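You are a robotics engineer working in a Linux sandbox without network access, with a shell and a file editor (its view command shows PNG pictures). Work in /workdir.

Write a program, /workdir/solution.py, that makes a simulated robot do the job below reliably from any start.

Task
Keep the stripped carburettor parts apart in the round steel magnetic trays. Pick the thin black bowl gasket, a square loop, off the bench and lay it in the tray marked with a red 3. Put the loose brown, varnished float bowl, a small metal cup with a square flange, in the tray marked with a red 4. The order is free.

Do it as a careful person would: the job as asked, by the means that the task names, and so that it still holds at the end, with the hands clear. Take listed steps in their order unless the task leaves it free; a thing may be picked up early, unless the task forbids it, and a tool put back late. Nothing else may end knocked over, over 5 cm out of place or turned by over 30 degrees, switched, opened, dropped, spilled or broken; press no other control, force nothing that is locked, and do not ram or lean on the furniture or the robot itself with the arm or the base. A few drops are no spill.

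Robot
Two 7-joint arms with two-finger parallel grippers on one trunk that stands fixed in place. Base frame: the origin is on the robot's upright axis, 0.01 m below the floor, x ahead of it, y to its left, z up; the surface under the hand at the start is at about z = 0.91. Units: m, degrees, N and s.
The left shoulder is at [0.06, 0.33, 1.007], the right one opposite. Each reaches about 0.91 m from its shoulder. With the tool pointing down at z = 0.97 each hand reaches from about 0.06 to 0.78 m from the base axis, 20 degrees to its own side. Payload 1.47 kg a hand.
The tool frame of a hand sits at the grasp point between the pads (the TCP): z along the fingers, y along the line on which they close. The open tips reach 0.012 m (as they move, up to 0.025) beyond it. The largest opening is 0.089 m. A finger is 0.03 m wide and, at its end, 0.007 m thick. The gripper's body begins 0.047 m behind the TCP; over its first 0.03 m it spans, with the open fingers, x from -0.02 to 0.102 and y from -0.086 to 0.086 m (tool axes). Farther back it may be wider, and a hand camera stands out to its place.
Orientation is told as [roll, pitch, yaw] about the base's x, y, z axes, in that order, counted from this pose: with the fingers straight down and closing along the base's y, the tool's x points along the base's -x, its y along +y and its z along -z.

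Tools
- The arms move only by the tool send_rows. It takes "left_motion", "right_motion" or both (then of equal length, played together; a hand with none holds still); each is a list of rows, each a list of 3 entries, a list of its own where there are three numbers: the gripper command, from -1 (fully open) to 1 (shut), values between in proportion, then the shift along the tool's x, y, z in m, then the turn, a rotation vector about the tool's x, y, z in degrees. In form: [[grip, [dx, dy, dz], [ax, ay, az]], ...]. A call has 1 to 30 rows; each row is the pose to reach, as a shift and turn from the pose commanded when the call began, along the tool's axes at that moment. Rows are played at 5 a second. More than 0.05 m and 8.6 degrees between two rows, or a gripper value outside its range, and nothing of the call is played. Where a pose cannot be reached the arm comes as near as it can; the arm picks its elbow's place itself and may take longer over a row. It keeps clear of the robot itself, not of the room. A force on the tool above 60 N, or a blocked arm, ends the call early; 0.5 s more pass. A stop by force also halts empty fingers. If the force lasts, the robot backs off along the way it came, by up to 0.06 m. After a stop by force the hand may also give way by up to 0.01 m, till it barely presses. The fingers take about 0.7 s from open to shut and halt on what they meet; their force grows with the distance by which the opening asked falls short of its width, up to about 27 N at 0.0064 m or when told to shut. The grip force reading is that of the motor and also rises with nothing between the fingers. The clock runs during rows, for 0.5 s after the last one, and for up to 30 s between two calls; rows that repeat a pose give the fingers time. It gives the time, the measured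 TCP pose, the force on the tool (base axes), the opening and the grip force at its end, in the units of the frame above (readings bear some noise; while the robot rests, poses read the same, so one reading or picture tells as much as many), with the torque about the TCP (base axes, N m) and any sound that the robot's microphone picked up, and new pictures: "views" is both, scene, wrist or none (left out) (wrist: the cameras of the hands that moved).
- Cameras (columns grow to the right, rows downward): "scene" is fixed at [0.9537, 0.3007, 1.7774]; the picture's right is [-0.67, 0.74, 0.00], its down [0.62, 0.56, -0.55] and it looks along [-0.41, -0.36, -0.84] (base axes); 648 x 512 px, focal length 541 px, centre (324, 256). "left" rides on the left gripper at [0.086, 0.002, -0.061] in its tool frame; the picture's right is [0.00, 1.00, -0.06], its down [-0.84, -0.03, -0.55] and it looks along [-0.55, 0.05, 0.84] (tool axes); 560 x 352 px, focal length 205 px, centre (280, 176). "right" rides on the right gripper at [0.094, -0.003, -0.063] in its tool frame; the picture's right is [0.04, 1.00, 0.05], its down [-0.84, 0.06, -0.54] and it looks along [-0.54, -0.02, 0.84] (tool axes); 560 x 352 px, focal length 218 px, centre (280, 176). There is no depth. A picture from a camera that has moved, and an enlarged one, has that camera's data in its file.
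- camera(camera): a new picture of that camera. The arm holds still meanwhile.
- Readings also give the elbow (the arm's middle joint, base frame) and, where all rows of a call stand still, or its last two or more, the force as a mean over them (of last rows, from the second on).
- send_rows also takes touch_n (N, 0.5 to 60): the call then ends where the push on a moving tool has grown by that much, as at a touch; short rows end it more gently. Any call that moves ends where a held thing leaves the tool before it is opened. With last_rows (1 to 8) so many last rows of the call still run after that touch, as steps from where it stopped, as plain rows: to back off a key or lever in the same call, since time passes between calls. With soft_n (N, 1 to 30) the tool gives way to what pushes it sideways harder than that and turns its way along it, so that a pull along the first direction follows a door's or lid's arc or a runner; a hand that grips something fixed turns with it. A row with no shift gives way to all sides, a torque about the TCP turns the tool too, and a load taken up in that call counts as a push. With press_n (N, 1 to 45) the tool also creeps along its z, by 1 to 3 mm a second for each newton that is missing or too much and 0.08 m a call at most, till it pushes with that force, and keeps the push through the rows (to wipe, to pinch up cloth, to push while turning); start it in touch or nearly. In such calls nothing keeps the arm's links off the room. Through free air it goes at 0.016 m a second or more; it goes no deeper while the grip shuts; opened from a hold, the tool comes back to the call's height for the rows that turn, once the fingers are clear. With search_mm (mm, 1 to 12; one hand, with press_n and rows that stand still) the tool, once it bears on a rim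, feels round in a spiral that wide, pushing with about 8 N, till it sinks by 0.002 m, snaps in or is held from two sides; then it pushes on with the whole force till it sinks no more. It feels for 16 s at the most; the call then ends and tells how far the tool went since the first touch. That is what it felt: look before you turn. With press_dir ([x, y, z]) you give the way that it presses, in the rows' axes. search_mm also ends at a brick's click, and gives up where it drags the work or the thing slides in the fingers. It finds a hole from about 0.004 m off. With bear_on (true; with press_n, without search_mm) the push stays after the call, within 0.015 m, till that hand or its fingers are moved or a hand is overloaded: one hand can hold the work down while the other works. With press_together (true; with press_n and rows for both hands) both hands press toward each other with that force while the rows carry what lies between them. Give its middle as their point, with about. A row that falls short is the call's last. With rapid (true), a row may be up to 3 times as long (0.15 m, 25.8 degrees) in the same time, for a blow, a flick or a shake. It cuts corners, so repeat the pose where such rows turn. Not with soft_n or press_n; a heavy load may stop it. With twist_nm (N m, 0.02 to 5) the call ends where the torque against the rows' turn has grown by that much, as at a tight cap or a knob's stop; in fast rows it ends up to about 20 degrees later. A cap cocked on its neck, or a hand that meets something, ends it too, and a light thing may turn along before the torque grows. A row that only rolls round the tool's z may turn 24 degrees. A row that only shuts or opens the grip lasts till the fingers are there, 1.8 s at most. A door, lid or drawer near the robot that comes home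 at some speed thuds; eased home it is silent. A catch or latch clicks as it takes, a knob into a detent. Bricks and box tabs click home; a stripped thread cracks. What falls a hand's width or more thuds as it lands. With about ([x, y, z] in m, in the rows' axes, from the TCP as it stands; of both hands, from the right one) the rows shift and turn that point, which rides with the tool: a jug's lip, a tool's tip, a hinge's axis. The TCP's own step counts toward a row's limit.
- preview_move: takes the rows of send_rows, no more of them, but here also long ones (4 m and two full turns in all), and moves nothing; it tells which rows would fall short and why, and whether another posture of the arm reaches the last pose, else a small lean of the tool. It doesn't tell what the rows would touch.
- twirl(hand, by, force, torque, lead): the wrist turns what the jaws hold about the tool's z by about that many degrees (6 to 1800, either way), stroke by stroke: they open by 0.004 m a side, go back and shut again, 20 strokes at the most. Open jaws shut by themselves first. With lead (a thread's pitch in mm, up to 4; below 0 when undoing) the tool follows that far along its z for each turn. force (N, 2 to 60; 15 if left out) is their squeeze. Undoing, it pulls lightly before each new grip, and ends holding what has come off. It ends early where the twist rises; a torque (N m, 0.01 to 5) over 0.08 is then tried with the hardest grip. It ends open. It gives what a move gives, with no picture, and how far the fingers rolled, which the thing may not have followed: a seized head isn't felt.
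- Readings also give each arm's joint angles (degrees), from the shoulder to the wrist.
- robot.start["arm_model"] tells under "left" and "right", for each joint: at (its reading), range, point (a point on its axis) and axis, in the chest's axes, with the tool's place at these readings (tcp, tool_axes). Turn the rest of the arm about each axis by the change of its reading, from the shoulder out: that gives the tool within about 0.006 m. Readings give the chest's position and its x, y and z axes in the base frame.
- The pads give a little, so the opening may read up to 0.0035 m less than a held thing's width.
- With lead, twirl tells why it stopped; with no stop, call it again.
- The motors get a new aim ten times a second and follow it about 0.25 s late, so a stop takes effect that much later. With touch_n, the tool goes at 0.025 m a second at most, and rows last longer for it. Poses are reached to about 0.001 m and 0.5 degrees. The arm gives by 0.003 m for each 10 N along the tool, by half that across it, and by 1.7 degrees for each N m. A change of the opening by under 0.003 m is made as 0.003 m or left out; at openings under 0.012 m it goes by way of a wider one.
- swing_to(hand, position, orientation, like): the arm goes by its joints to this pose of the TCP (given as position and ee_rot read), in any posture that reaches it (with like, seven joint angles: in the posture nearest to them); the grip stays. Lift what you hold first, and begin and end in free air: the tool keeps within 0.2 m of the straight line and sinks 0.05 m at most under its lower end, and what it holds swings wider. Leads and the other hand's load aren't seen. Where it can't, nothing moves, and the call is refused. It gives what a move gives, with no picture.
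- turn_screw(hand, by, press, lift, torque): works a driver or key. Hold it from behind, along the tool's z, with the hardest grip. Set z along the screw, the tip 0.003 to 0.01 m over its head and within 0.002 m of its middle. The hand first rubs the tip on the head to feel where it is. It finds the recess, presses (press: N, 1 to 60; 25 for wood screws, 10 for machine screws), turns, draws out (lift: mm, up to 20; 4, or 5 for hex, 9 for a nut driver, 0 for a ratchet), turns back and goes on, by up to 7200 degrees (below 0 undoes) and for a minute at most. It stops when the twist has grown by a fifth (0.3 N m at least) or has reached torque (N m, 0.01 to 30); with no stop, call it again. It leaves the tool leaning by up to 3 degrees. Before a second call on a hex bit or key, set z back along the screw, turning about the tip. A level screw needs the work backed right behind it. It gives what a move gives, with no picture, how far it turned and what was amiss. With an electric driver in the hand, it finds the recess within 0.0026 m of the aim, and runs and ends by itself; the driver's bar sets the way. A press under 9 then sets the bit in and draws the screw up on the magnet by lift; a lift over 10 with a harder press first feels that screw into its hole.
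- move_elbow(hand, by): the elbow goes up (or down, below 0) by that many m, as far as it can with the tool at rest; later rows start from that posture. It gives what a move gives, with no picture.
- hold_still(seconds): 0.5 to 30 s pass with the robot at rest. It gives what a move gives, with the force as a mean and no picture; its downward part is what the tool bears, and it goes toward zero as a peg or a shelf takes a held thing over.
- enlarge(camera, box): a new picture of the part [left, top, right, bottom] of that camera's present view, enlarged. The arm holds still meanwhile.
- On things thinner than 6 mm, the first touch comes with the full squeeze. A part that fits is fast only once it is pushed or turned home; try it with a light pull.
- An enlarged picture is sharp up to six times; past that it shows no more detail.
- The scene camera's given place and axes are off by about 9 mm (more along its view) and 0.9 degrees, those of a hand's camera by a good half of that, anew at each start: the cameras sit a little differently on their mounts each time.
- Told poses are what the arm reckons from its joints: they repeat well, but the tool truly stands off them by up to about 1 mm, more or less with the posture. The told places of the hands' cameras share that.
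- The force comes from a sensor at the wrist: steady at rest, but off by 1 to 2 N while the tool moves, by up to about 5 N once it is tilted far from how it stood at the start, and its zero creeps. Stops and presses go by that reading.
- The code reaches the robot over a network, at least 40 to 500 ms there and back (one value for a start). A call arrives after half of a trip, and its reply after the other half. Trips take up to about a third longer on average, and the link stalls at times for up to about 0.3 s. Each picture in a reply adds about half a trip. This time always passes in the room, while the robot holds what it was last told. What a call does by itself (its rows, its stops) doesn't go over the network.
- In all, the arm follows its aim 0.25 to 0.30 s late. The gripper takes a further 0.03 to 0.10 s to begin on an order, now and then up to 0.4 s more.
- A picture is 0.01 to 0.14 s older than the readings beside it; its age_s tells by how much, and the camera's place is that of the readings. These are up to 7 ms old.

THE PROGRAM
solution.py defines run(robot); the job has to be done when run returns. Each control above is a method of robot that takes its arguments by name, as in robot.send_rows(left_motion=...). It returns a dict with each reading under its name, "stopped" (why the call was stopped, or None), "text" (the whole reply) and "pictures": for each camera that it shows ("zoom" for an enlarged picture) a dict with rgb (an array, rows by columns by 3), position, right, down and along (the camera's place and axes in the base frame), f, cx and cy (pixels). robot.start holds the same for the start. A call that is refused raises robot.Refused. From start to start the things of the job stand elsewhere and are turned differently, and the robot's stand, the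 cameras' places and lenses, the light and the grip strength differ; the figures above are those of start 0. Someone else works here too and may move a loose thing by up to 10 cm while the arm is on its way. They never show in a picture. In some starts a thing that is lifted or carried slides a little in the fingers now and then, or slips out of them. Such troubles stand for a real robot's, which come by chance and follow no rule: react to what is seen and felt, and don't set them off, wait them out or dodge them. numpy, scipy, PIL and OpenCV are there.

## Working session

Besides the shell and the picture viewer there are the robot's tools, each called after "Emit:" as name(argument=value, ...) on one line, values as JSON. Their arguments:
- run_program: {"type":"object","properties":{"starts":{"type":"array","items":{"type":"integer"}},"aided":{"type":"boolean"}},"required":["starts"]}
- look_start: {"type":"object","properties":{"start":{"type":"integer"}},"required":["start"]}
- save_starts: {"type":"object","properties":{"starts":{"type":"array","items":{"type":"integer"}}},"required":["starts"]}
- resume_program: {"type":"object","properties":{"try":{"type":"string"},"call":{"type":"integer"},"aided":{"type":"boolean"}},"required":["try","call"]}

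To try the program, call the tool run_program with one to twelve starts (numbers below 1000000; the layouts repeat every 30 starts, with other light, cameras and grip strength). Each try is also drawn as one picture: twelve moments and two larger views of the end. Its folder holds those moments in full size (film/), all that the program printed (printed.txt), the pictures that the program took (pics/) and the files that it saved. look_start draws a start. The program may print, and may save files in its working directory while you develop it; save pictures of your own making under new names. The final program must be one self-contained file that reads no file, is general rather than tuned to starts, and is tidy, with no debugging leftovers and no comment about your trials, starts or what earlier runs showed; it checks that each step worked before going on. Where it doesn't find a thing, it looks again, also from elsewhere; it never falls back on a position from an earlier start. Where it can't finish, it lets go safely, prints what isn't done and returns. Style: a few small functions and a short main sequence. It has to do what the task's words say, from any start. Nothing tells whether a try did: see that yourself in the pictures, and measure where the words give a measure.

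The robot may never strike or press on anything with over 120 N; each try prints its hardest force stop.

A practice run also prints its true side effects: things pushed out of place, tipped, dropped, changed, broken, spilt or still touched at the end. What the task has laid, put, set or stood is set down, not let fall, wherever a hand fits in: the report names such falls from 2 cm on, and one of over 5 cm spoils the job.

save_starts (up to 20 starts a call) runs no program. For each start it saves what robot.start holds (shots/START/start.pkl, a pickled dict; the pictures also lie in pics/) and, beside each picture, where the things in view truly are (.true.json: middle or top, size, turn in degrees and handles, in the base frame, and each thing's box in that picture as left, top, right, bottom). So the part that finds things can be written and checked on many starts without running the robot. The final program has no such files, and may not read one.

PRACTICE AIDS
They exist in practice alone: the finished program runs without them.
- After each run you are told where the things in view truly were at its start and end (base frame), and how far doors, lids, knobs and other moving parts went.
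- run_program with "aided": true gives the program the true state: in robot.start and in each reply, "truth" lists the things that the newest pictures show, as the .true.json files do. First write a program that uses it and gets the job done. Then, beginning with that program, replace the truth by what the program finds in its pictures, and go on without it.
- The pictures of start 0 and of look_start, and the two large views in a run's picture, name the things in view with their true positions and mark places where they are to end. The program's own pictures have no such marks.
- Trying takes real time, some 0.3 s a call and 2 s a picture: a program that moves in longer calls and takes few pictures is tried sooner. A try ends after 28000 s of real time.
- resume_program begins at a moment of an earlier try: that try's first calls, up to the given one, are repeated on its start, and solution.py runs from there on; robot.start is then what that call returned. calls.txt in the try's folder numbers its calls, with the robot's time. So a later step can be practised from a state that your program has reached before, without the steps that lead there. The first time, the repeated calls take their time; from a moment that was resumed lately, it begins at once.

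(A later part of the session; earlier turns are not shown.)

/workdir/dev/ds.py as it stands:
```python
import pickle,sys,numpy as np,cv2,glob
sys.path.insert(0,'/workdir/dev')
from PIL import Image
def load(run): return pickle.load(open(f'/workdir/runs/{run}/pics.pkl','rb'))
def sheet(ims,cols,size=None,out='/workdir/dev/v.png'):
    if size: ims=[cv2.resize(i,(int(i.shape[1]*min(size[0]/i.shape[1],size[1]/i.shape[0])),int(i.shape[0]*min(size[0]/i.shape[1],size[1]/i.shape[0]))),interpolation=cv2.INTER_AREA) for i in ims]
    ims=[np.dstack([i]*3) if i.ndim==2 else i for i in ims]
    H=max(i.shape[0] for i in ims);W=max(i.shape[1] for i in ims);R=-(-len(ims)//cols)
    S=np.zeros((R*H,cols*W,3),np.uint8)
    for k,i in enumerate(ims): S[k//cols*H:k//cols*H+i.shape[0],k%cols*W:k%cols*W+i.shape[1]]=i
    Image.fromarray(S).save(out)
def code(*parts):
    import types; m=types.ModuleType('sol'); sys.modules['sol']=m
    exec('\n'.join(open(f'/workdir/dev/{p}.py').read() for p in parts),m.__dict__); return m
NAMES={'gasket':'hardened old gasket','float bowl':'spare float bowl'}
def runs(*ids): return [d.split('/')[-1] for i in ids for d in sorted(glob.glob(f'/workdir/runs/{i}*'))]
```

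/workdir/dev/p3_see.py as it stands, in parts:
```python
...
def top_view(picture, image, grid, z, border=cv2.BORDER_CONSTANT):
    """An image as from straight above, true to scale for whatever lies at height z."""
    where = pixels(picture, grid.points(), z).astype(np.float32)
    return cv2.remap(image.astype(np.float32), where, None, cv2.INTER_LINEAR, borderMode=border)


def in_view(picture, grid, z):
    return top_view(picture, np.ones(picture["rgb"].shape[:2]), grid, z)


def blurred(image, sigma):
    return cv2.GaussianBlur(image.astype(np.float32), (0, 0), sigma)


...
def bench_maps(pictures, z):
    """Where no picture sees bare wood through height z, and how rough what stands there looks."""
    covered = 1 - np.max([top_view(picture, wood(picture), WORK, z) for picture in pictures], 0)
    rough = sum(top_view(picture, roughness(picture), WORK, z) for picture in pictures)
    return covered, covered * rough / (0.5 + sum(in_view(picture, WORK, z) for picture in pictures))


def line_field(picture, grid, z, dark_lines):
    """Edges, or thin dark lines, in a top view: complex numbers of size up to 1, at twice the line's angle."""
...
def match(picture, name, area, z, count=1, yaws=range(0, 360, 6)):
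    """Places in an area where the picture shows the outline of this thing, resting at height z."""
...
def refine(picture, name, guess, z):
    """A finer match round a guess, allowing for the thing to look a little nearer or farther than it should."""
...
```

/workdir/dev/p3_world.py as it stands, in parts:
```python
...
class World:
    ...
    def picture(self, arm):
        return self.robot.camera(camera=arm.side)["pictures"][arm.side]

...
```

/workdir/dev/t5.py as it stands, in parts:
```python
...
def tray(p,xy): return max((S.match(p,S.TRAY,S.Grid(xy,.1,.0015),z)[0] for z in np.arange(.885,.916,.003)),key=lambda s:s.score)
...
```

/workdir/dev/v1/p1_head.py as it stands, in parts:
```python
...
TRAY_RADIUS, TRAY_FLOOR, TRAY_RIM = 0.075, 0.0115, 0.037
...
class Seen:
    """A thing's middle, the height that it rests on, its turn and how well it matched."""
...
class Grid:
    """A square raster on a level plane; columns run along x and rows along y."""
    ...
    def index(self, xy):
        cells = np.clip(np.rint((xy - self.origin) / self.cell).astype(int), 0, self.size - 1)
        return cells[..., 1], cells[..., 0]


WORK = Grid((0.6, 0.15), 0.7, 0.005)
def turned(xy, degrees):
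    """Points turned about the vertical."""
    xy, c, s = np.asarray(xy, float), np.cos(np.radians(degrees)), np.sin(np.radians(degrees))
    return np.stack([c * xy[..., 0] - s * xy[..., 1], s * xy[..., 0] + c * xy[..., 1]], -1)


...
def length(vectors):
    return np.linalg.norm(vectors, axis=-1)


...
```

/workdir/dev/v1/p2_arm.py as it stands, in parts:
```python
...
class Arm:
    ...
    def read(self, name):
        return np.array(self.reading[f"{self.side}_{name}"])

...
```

View /workdir/dev/v.png

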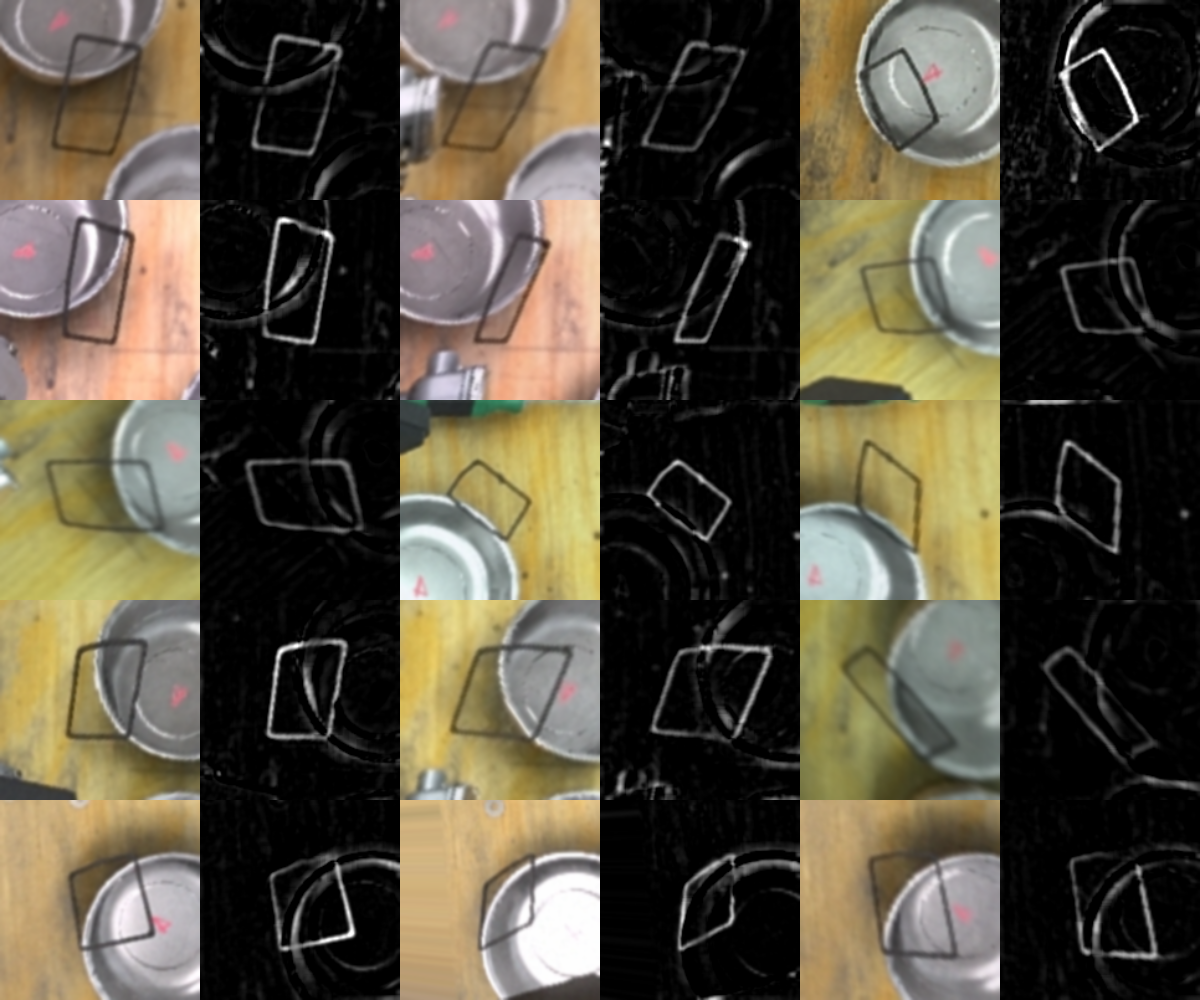

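```bash
cd /workdir/dev && cat > x_lean.py <<'E'
GASKET_CORNERS = np.array([(33, 29.3, 0), (-33, 29.3, 0), (-33, -29.3, 0), (33, -29.3, 0)]) / 1000


def leaning_corners(tray, poses):
    """The corners of gaskets that lean on a tray's rim, from outside or from within."""
    bearing, distance, height, slope, skew, spin = poses.T
    slope = np.where(distance > 0.056, slope, -0.6 * slope)
    turns = Rotation.from_euler("zyz", np.c_[spin, slope, bearing + skew], degrees=True)
    middles = np.c_[tray.xy + distance[:, None] * turned((1, 0), bearing), tray.z + height]
    return middles[:, None] + GASKET_CORNERS @ turns.inv().as_matrix()


def match_leaning(picture, tray, cell=0.0015, N=50000, K=300, C=30, IT=12, seed=0):
    """A search among all the ways in which the gasket may lean on a tray, breeding from the best."""
    grid, z, eye = Grid(tray.xy, 0.18, cell), tray.z + TRAY_RIM, np.array(picture["position"])
    field, random = line_field(picture, grid, z, True), np.random.default_rng(seed)
    limits = np.array([(-200, 0.025, 0.01, 25, -25, -100), (200, 0.11, 0.05, 65, 25, 100)])
    poses = random.uniform(*limits, (N, 6))
    for spread in np.geomspace(1, 0.15, IT):
        rays = leaning_corners(tray, poses) - eye
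        corners = eye[:2] + rays[..., :2] * (z - eye[2]) / rays[..., 2:]
        walls = np.roll(corners, 1, 1) - corners
        runs = walls @ (1, -1j)
        lines = np.mean([field[grid.index(corners + share * walls)] for share in np.linspace(0.07, 0.93, 12)], 0)
        fits = (lines * (runs / abs(runs)) ** 2).real
        scores = fits.mean(1) * np.minimum(abs((runs[:, 0] * runs[:, 1].conj()).imag) / 0.0016, 1)
        order = np.argsort(-scores)[:K]
        best = poses[order]
        poses = np.vstack([best, *np.clip(best + spread * random.normal(size=(C, K, 6)) * (3, 0.004, 0.003, 6, 6, 8), *limits)])
    return scores.max(), fits[order[0]].min(), best[0], leaning_corners(tray, best[:1])[0]
E
cat > t23.py <<'E'
from ds import *
import time
S=code('p1_head','p2_arm','p3_see','x_lean')
kw=eval(sys.argv[1]) if len(sys.argv)>1 else {}
for r in runs('021'):
    P=load(r)
    for tag in [P[-1]['tag']]+(['survey2'] if '331' in r else []):
        ps=[p for p in P if p['tag']==tag and not p['zoom']]; T=ps[-1]['T']; g=T['hardened old gasket']; t0=time.time()
        for n in(4,3):
            t=T[f'magnetic tray {n}']['top']; tray=S.Seen(np.array(t[:2]),t[2]-.012); row=[]
            for p in ps:
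                if not S.in_view(p['pic'],S.Grid(tray.xy,.05,.05),tray.z).any(): row.append('-'); continue
                o=S.match_leaning(p['pic'],tray,**kw)
                row.append(f'{o[0]:.2f}/{o[1]:.2f} d{o[2][1]*1000:.0f} e{1000*S.length(o[3].mean(0)-g["centre"]):.0f}')
            print(r[-3:],n,' | '.join(row))
        print('   t',round(time.time()-t0))
E
python t23.py
```

```text
331 4 - | 0.58/0.54 d76 e11 | 0.54/0.48 d83 e7 | - | 0.67/0.64 d80 e7 | 0.38/0.17 d43 e87
331 3 0.24/0.03 d110 e156 | 0.38/0.19 d57 e173 | 0.29/0.08 d50 e149 | - | 0.38/0.00 d53 e80 | 0.38/0.03 d67 e180
   t 3
331 4 - | 0.32/0.06 d53 e44 | 0.41/0.32 d50 e19 | - | 0.71/0.64 d34 e11 | 0.70/0.60 d41 e1
331 3 - | 0.33/0.07 d49 e197 | 0.30/0.08 d85 e287 | - | 0.38/0.09 d49 e193 | 0.31/0.07 d44 e183
   t 3
334 4 0.23/0.07 d110 e129 | 0.65/0.58 d62 e15 | 0.67/0.62 d75 e10 | - | 0.47/0.37 d61 e14 | 0.33/0.05 d51 e116
334 3 0.27/-0.00 d92 e162 | 0.35/0.04 d50 e153 | 0.32/0.09 d50 e195 | - | 0.36/0.10 d50 e141 | 0.34/0.14 d45 e166
   t 4
337 4 0.63/0.59 d83 e7 | 0.56/0.51 d83 e8 | 0.55/0.48 d69 e14 | - | 0.31/0.03 d93 e175 | 0.37/0.10 d40 e81
337 3 - | 0.32/0.04 d50 e177 | 0.33/0.10 d40 e226 | - | - | -
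   t 3
341 4 - | 0.42/0.28 d99 e192 | 0.42/0.21 d106 e72 | 0.31/0.02 d60 e76 | 0.68/0.61 d97 e11 | 0.63/0.51 d96 e7
341 3 - | 0.35/0.07 d40 e240 | 0.35/0.17 d92 e352 | - | 0.35/0.05 d55 e223 | 0.28/0.11 d63 e297
   t 3
346 4 0.25/-0.00 d62 e28 | 0.69/0.65 d67 e4 | 0.61/0.56 d63 e8 | - | 0.52/0.26 d68 e10 | 0.52/0.41 d83 e24
346 3 0.41/0.29 d110 e145 | 0.35/0.13 d56 e218 | 0.39/0.07 d54 e180 | - | 0.33/0.05 d50 e136 | 0.33/0.05 d34 e157
   t 4
359 4 0.28/0.14 d103 e134 | 0.35/0.02 d55 e106 | 0.46/0.28 d57 e21 | 0.63/0.54 d58 e7 | 0.63/0.47 d63 e3 | 0.53/0.30 d56 e10
359 3 - | 0.38/0.22 d68 e420 | 0.35/0.08 d47 e371 | - | 0.35/0.20 d65 e403 | 0.34/0.21 d63 e404
   t 4
```

```bash
cd /workdir/dev && python - <<'E'
s=open('x_lean.py').read()
s=s.replace('''    bearing, distance, height, slope, skew, spin = poses.T
    slope = np.where(distance > 0.056, slope, -0.6 * slope)
    turns = Rotation.from_euler("zyz", np.c_[spin, slope, bearing + skew], degrees=True)
    middles = np.c_[tray.xy + distance[:, None] * turned((1, 0), bearing), tray.z + height]
    return middles[:, None] + GASKET_CORNERS @ turns.inv().as_matrix()
''','''    bearing, distance, slack, slope, skew, spin = poses.T
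    within = distance < 0.056
    turns = Rotation.from_euler("zyz", np.c_[spin, np.where(within, -0.65, 1) * slope, bearing + skew], degrees=True)
    corners = GASKET_CORNERS @ turns.inv().as_matrix()
    heights = tray.z + TRAY_FLOOR * within + slack + corners[..., 2].max(1)
    return np.c_[tray.xy + distance[:, None] * turned((1, 0), bearing), heights][:, None] + corners
''').replace('(-200, 0.025, 0.01, 25, -25, -100), (200, 0.11, 0.05, 65, 25, 100)','(-200, 0.03, -0.01, 28, -25, -100), (200, 0.11, 0.01, 62, 25, 100)')
open('x_lean.py','w').write(s)
E
python t23.py | grep ' 4 '
cat > t24.py <<'E'
from ds import *
import time
S=code('p1_head','p2_arm','p3_see','x_lean')
for r in runs(*sys.argv[1:]):
    P=load(r)
    for tag in sorted({p['tag'] for p in P if p['tag'].startswith('survey')}):
        ps=[p for p in P if p['tag']==tag and not p['zoom']]; T=ps[-1]['T']; g=T['hardened old gasket']
        tops={tuple(t['top']) for p in ps for t in p['trays']}|{tuple(T[f'magnetic tray {n}']['top']) for n in(3,4)}
        O=[]
        for t in tops:
            tray=S.Seen(np.array(t[:2]),T['magnetic tray 3']['top'][2]-.012)
            for p in ps:
                if S.in_view(p['pic'],S.Grid(tray.xy,.05,.05),tray.z).any():
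                    o=S.match_leaning(p['pic'],tray); O.append((o[1],o[0],o[2][1],S.length(o[3].mean(0)-g["centre"])))
        L=max(S.refine(p['pic'],S.GASKET,S.match(p['pic'],S.GASKET,S.Grid(np.array(g['centre'][:2]),.04,.002),g['centre'][2])[0],g['centre'][2]).score for p in ps)
        f=lambda o:f'{o[0]:.2f}/{o[1]:.2f} d{1000*o[2]:.0f}'
        print(r,tag,f'L {L:.2f}','same',f(max([o for o in O if o[3]<.05],default=(0,0,0))),'else',f(max([o for o in O if o[3]>.05])),flush=True)
E
timeout 550 python t24.py 019 020
```

```text
331 4 - | 0.58/0.52 d74 e15 | 0.54/0.48 d86 e6 | - | 0.67/0.64 d80 e7 | 0.38/0.14 d56 e113
331 4 - | 0.33/0.05 d55 e45 | 0.41/0.32 d54 e20 | - | 0.71/0.65 d32 e15 | 0.71/0.58 d41 e2
334 4 0.23/0.08 d110 e130 | 0.68/0.66 d62 e14 | 0.68/0.65 d76 e10 | - | 0.44/0.32 d73 e9 | 0.37/-0.02 d58 e14
337 4 0.63/0.58 d85 e5 | 0.55/0.46 d86 e5 | 0.55/0.47 d67 e18 | - | 0.33/0.03 d93 e174 | 0.33/0.06 d40 e103
341 4 - | 0.39/0.25 d93 e186 | 0.39/0.27 d104 e193 | 0.29/0.00 d51 e122 | 0.69/0.62 d96 e10 | 0.63/0.52 d97 e8
346 4 0.24/-0.00 d67 e17 | 0.69/0.65 d66 e6 | 0.62/0.57 d62 e8 | - | 0.51/0.25 d70 e21 | 0.50/0.37 d79 e23
359 4 0.29/0.12 d104 e136 | 0.34/0.05 d56 e102 | 0.47/0.25 d56 e17 | 0.64/0.59 d59 e10 | 0.63/0.46 d64 e12 | 0.53/0.31 d57 e8Traceback (most recent call last):
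  File "/workdir/dev/t24.py", line 8, in <module>
    tops={tuple(t['top']) for p in ps for t in p['trays']}|{tuple(T[f'magnetic tray {n}']['top']) for n in(3,4)}
                ~^^^^^^^
KeyError: 'top'
```

```bash
cd /workdir/dev && sed -i "s/{tuple(t\['top'\]) for p/{tuple(t.get('top',t.get('centre'))) for p/" t24.py && timeout 560 python t24.py 019 020
```

```text
019_start310 survey1 L 0.57 same 0.00/0.00 d0 else 0.18/0.32 d57
019_start310 survey2 L 0.45 same 0.05/0.39 d40 else 0.21/0.34 d57
019_start310 survey3 L 0.43 same 0.06/0.39 d41 else 0.16/0.34 d106
019_start310 survey4 L 0.52 same 0.06/0.41 d34 else 0.27/0.33 d109
019_start310 survey5 L 0.49 same 0.08/0.49 d30 else 0.20/0.36 d42
019_start310 survey6 L 0.44 same 0.22/0.37 d30 else 0.21/0.34 d52
019_start311 survey1 L 0.77 same 0.00/0.00 d0 else 0.27/0.38 d102
019_start311 survey2 L 0.78 same 0.00/0.00 d0 else 0.25/0.37 d80
019_start311 survey3 L 0.75 same 0.00/0.00 d0 else 0.07/0.32 d45
019_start311 survey4 L 0.69 same 0.00/0.00 d0 else 0.19/0.33 d45
019_start311 survey5 L 0.70 same 0.12/0.55 d30 else 0.19/0.33 d83
019_start311 survey6 L 0.70 same 0.15/0.57 d30 else 0.31/0.46 d110
020_start309 survey1 L 0.70 same 0.00/0.00 d0 else 0.24/0.31 d85
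020_start309 survey2 L 0.69 same 0.00/0.00 d0 else 0.13/0.34 d39
020_start309 survey3 L 0.64 same 0.00/0.50 d30 else 0.15/0.48 d50
020_start309 survey4 L 0.69 same 0.16/0.50 d31 else 0.18/0.36 d30
020_start312 survey1 L 0.54 same 0.00/0.00 d0 else 0.10/0.25 d53
020_start312 survey2 L 0.43 same 0.09/0.27 d36 else 0.15/0.32 d90
020_start312 survey3 L 0.47 same 0.11/0.29 d30 else 0.21/0.32 d67
020_start313 survey1 L 0.76 same 0.00/0.00 d0 else 0.14/0.37 d62
020_start313 survey2 L 0.73 same 0.32/0.37 d110 else 0.11/0.35 d59
020_start313 survey3 L 0.73 same 0.15/0.54 d37 else 0.14/0.36 d84
020_start313 survey4 L 0.73 same 0.14/0.57 d30 else 0.40/0.53 d30
020_start314 survey1 L 0.66 same 0.00/0.00 d0 else 0.13/0.33 d80
020_start314 survey2 L 0.61 same 0.09/0.48 d39 else 0.23/0.37 d80
020_start314 survey3 L 0.61 same 0.08/0.45 d42 else 0.23/0.47 d51
020_start315 survey1 L 0.63 same 0.00/0.00 d0 else 0.10/0.37 d76
020_start315 survey2 L 0.67 same 0.22/0.51 d31 else 0.16/0.28 d108
020_start315 survey3 L 0.67 same 0.05/0.48 d30 else 0.22/0.36 d51
020_start317 survey1 L 0.52 same 0.00/0.00 d0 else 0.10/0.37 d65
020_start317 survey2 L 0.59 same 0.00/0.00 d0 else 0.16/0.38 d61
020_start317 survey3 L 0.57 same 0.09/0.45 d31 else 0.11/0.24 d46
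020_start317 survey4 L 0.53 same 0.08/0.45 d30 else 0.26/0.42 d48
020_start318 survey1 L 0.62 same 0.00/0.00 d0 else 0.23/0.38 d58
020_start318 survey2 L 0.56 same 0.07/0.43 d30 else 0.10/0.42 d53
020_start318 survey3 L 0.59 same 0.07/0.45 d30 else 0.29/0.42 d31
020_start319 survey1 L 0.67 same 0.00/0.00 d0 else 0.10/0.32 d90
020_start319 survey2 L 0.61 same 0.09/0.38 d55 else 0.10/0.37 d90
020_start319 survey3 L 0.59 same 0.10/0.28 d33 else 0.12/0.37 d48
020_start320 survey1 L 0.76 same 0.00/0.00 d0 else 0.13/0.36 d42
020_start320 survey2 L 0.77 same 0.13/0.45 d31 else 0.11/0.33 d52
020_start320 survey3 L 0.75 same 0.10/0.49 d30 else 0.31/0.42 d49
020_start321 survey1 L 0.64 same 0.00/0.00 d0 else 0.15/0.34 d88
020_start321 survey2 L 0.55 same 0.10/0.43 d36 else 0.16/0.44 d103
020_start321 survey3 L 0.57 same 0.06/0.42 d34 else 0.20/0.39 d47
020_start323 survey1 L 0.71 same 0.00/0.00 d0 else 0.19/0.34 d57
020_start323 survey2 L 0.63 same 0.10/0.49 d30 else 0.11/0.31 d97
020_start323 survey3 L 0.64 same 0.12/0.50 d30 else 0.20/0.42 d51
020_start324 survey1 L 0.75 same 0.00/0.00 d0 else 0.16/0.34 d103
020_start324 survey2 L 0.70 same 0.10/0.47 d30 else 0.30/0.34 d110
020_start324 survey3 L 0.71 same 0.07/0.47 d30 else 0.24/0.43 d41
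```

```bash
cd /workdir/dev
cat > t25.py <<'E'
from ds import *
S=code('p1_head','p2_arm','p3_see','x_lean')
def walls(pic,s):
    best=None
    for off in np.linspace(-.018,.018,7):
        eye=np.array(pic['position']); xy=eye[:2]+(s.xy-eye[:2])*(s.z+off-eye[2])/(s.z-eye[2])
        G=S.Grid(xy,.07,.0015); f=S.line_field(pic,G,s.z+off,True)
        c=xy+S.turned(S.GASKET_CORNERS,s.yaw); w=np.roll(c,1,0)-c; r=w@(1,-1j)
        fit=(np.mean([f[G.index(c+k*w)] for k in np.linspace(.07,.93,12)],0)*(r/abs(r))**2).real
        if best is None or fit.mean()>best.mean(): best=fit
    return np.sort(best)
R=[]
for r in runs('019','020','021'):
    P=load(r)
    for tag in sorted({p['tag'] for p in P if p['tag'].startswith('survey')})[:4]:
        ps=[p for p in P if p['tag']==tag and not p['zoom']]; T=ps[-1]['T']; g=T['hardened old gasket']; b=T['magnetic tray 3']['top'][2]-.012
        for k,p in enumerate(ps):
            for j,gu in enumerate(S.match(p['pic'],S.GASKET,S.Grid(S.WORK.middle,.6,.002),b,2)):
                true=S.length(gu.xy-g['centre'][:2])<.05
                s=S.refine(p['pic'],S.GASKET,gu,g['centre'][2] if true else b)
                im=S.top_view(p['pic'],p['pic']['rgb'],S.Grid(s.xy,.09,.001),b).astype(np.uint8)
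                R.append((r,tag,k,j,true,g.get('tilt',0),s.score,walls(p['pic'],s),s.xy,im))
pickle.dump(R,open('/tmp/t25.pkl','wb'))
E
timeout 570 python t25.py; cat > t26.py <<'E'
from ds import *
R=pickle.load(open('/tmp/t25.pkl','rb'))
F=sorted([r for r in R if not r[4]],key=lambda r:-r[6]); seen=set(); ims=[]
for r in F:
    if r[0] in seen: continue
    seen.add(r[0]); print(r[0],r[1],r[2],round(float(r[6]),2),r[7].round(2),r[8].round(2)); ims.append(r[9])
sheet(ims[:14],7)
keys=sorted({r[:2] for r in R})
for nm,f in (('score',lambda r:r[6]),('min',lambda r:r[7][0]),('mix',lambda r:(r[6]+r[7][0])/2)):
    M=[]
    for k in keys:
        t=[f(r) for r in R if r[:2]==k and r[4] and r[5]<5]; fl=[f(r) for r in R if r[:2]==k and not r[4]]
        if t: M.append((round(float(max(t)-max(fl)),2),round(float(max(t)),2),round(float(max(fl)),2),k[0][-3:]))
    print(nm,sorted(M)[:4],'true min',min(m[1] for m in M),'false max',round(float(max(f(r) for r in R if not r[4])),2))
E
python t26.py
```

```text
Traceback (most recent call last):
  File "/workdir/dev/t26.py", line 2, in <module>
    R=pickle.load(open('/tmp/t25.pkl','rb'))
                  ~~~~^^^^^^^^^^^^^^^^^^^^^
FileNotFoundError: [Errno 2] No such file or directory: '/tmp/t25.pkl'
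```

View /workdir/dev/v.png

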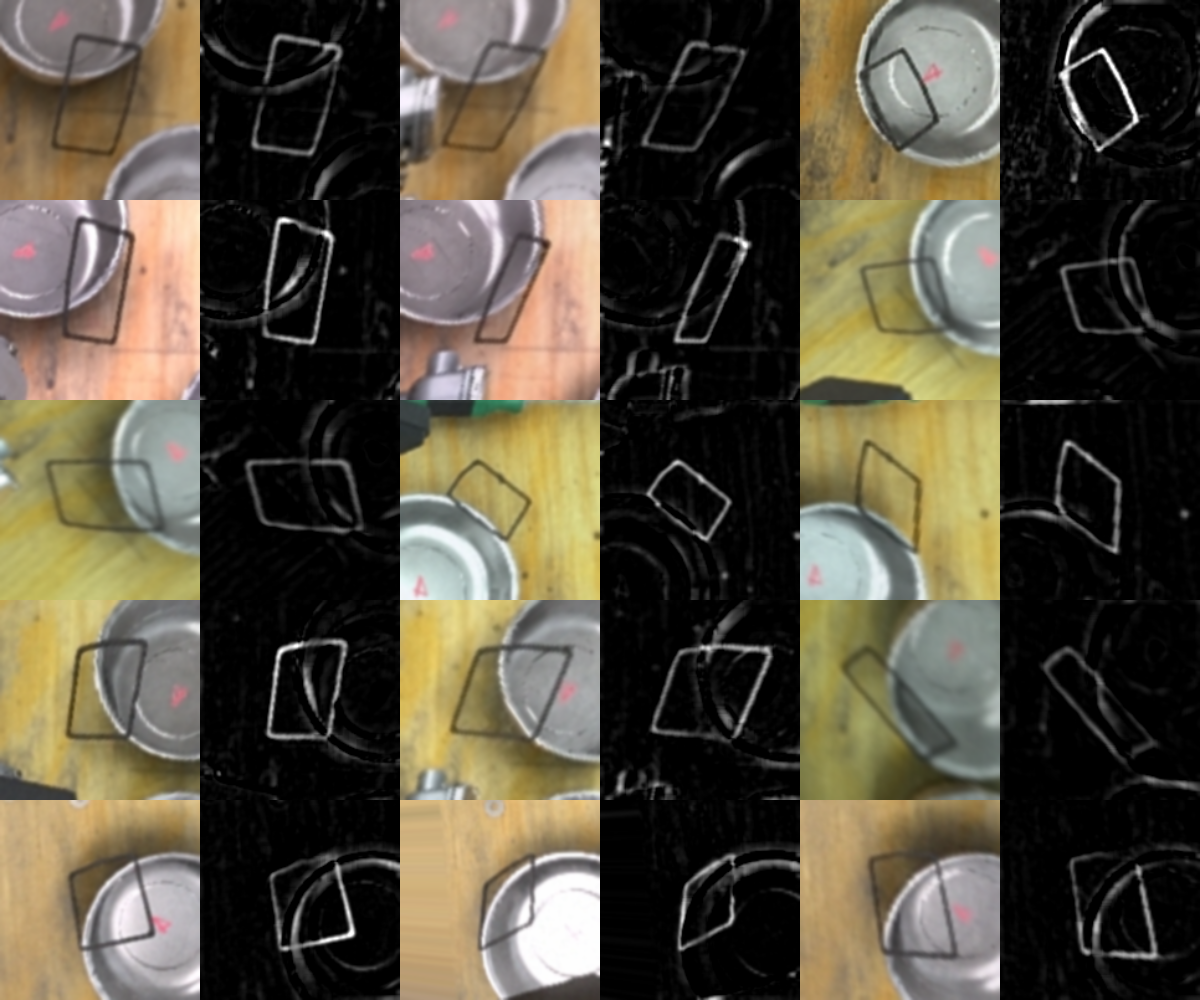

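```bash
cd /workdir/dev && export OMP_NUM_THREADS=1 OPENBLAS_NUM_THREADS=1; sed -i "s/runs('019','020','021')/runs('019','020','021')[int(sys.argv[1])::2]/; s#'/tmp/t25.pkl'#f'/tmp/t25_{sys.argv[1]}.pkl'#; s/^R=\[\]/R=[]; cv2.setNumThreads(1)/" t25.py; sed -i "s#R=pickle.load(open('/tmp/t25.pkl','rb'))#R=sum((pickle.load(open(f'/tmp/t25_{i}.pkl','rb')) for i in(0,1)),[])#" t26.py; python t25.py 0 & python t25.py 1; wait; python t26.py
```

```text
021_start341 survey1 0 0.5 [0.06 0.48 0.51 0.71] [ 0.33 -0.13]
021_start334 survey1 0 0.47 [0.13 0.19 0.46 0.62] [ 0.4  -0.15]
019_start311 survey1 0 0.47 [0.21 0.37 0.48 0.62] [ 0.32 -0.13]
021_start337 survey3 5 0.44 [0.06 0.36 0.7  0.74] [ 0.44 -0.27]
020_start313 survey2 0 0.37 [0.09 0.12 0.25 0.26] [ 0.35 -0.19]
021_start359 survey3 5 0.36 [-0.03  0.4   0.51  0.57] [ 0.58 -0.04]
020_start314 survey1 2 0.36 [0.09 0.17 0.35 0.64] [0.75 0.73]
021_start331 survey1 2 0.35 [0.   0.02 0.54 0.66] [0.22 0.12]
019_start310 survey3 5 0.35 [-0.03  0.36  0.47  0.5 ] [ 0.36 -0.32]
020_start323 survey3 1 0.35 [0.05 0.09 0.24 0.59] [0.87 0.02]
020_start309 survey3 2 0.35 [0.   0.09 0.37 0.62] [0.34 0.43]
020_start318 survey1 2 0.34 [0.01 0.02 0.55 0.66] [0.21 0.12]
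020_start315 survey1 2 0.33 [0.02 0.07 0.46 0.6 ] [0.33 0.35]
021_start346 survey1 3 0.33 [0.14 0.23 0.24 0.42] [0.25 0.07]
020_start320 survey1 1 0.33 [-0.08  0.04  0.32  0.77] [0.77 0.72]
020_start324 survey3 5 0.32 [0.1  0.21 0.22 0.76] [0.73 0.29]
020_start319 survey2 4 0.3 [0.04 0.09 0.16 0.53] [ 0.58 -0.4 ]
020_start312 survey2 0 0.3 [-0.01  0.35  0.41  0.44] [ 0.27 -0.18]
020_start317 survey1 2 0.3 [-0.04  0.24  0.35  0.55] [ 0.69 -0.19]
020_start321 survey3 1 0.29 [0.01 0.01 0.19 0.53] [ 0.85 -0.03]
score [(0.02, 0.5, 0.47, '341'), (0.08, 0.43, 0.35, '310'), (0.12, 0.43, 0.3, '312'), (0.12, 0.45, 0.33, '310')] true min 0.43 false max 0.5
min [(0.01, 0.11, 0.1, '318'), (0.02, 0.26, 0.24, '341'), (0.06, 0.17, 0.11, '309'), (0.13, 0.3, 0.17, '319')] true min 0.11 false max 0.28
mix [(0.02, 0.38, 0.35, '341'), (0.13, 0.33, 0.19, '318'), (0.17, 0.33, 0.16, '312'), (0.17, 0.37, 0.19, '319')] true min 0.33 false max 0.35
```

View /workdir/dev/v.png

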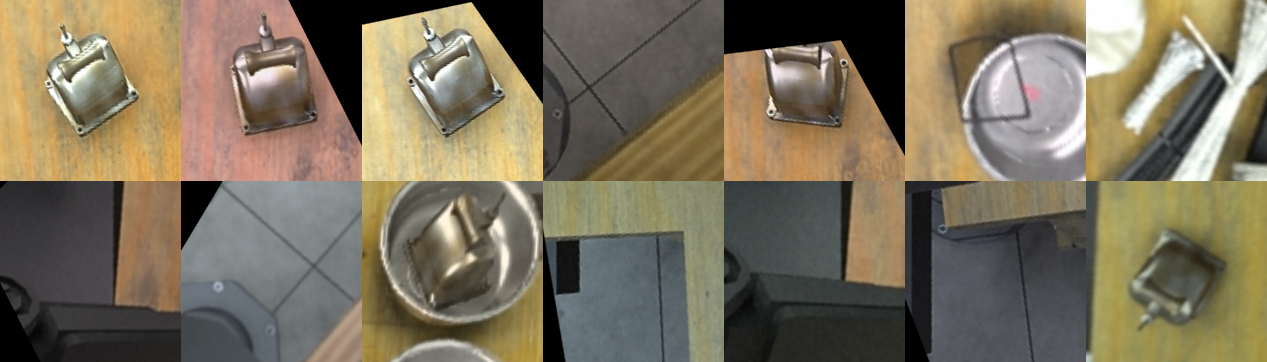

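```bash
cd /workdir/dev && cat > t27.py <<'E'
from ds import *
S=code('p1_head','p2_arm','p3_see')
R=sum((pickle.load(open(f'/tmp/t25_{i}.pkl','rb')) for i in(0,1)),[])
O=[]
for run in sorted({r[0] for r in R}):
    P=load(run)
    for tag in sorted({r[1] for r in R if r[0]==run}):
        ps=[p for p in P if p['tag']==tag and not p['zoom']]; T=ps[-1]['T']; b=T['magnetic tray 3']['top'][2]-.012
        cov=S.blurred(S.bench_maps([p['pic'] for p in ps],b+.01)[0],2)
        for r in R:
            if r[:2]==(run,tag):
                tr=min(S.length(r[8]-T[f'magnetic tray {n}']['top'][:2]) for n in(3,4))<.07
                O.append((run[-3:],tag,r[4],r[5],round(float(r[6]),2),0 if tr else round(float(cov[S.WORK.index(r[8])]),2)))
print('true covered',sorted({(o[5],o[0],o[1]) for o in O if o[2] and o[3]<5 and o[4]>.4})[-8:])
print('false',sorted({(round(o[4]*(1-.3*o[5]),2),o[4],o[5],o[0]) for o in O if not o[2]})[-12:])
E
python t27.py
```

```text
true covered [(0.06, '341', 'survey2'), (0.07, '313', 'survey2'), (0.07, '334', 'survey2'), (0.08, '313', 'survey2'), (0.09, '324', 'survey1'), (0.11, '317', 'survey2'), (0.13, '334', 'survey2'), (0.14, '334', 'survey2')]
false [(0.33, 0.44, 0.87, '334'), (0.33, 0.47, 0.97, '311'), (0.33, 0.47, 1.0, '341'), (0.34, 0.37, 0.25, '334'), (0.34, 0.4, 0.48, '337'), (0.35, 0.35, 0, '323'), (0.35, 0.47, 0.84, '334'), (0.35, 0.5, 0.99, '341'), (0.35, 0.5, 1.0, '341'), (0.36, 0.36, 0, '359'), (0.41, 0.41, 0.0, '337'), (0.42, 0.42, 0.0, '337')]
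```

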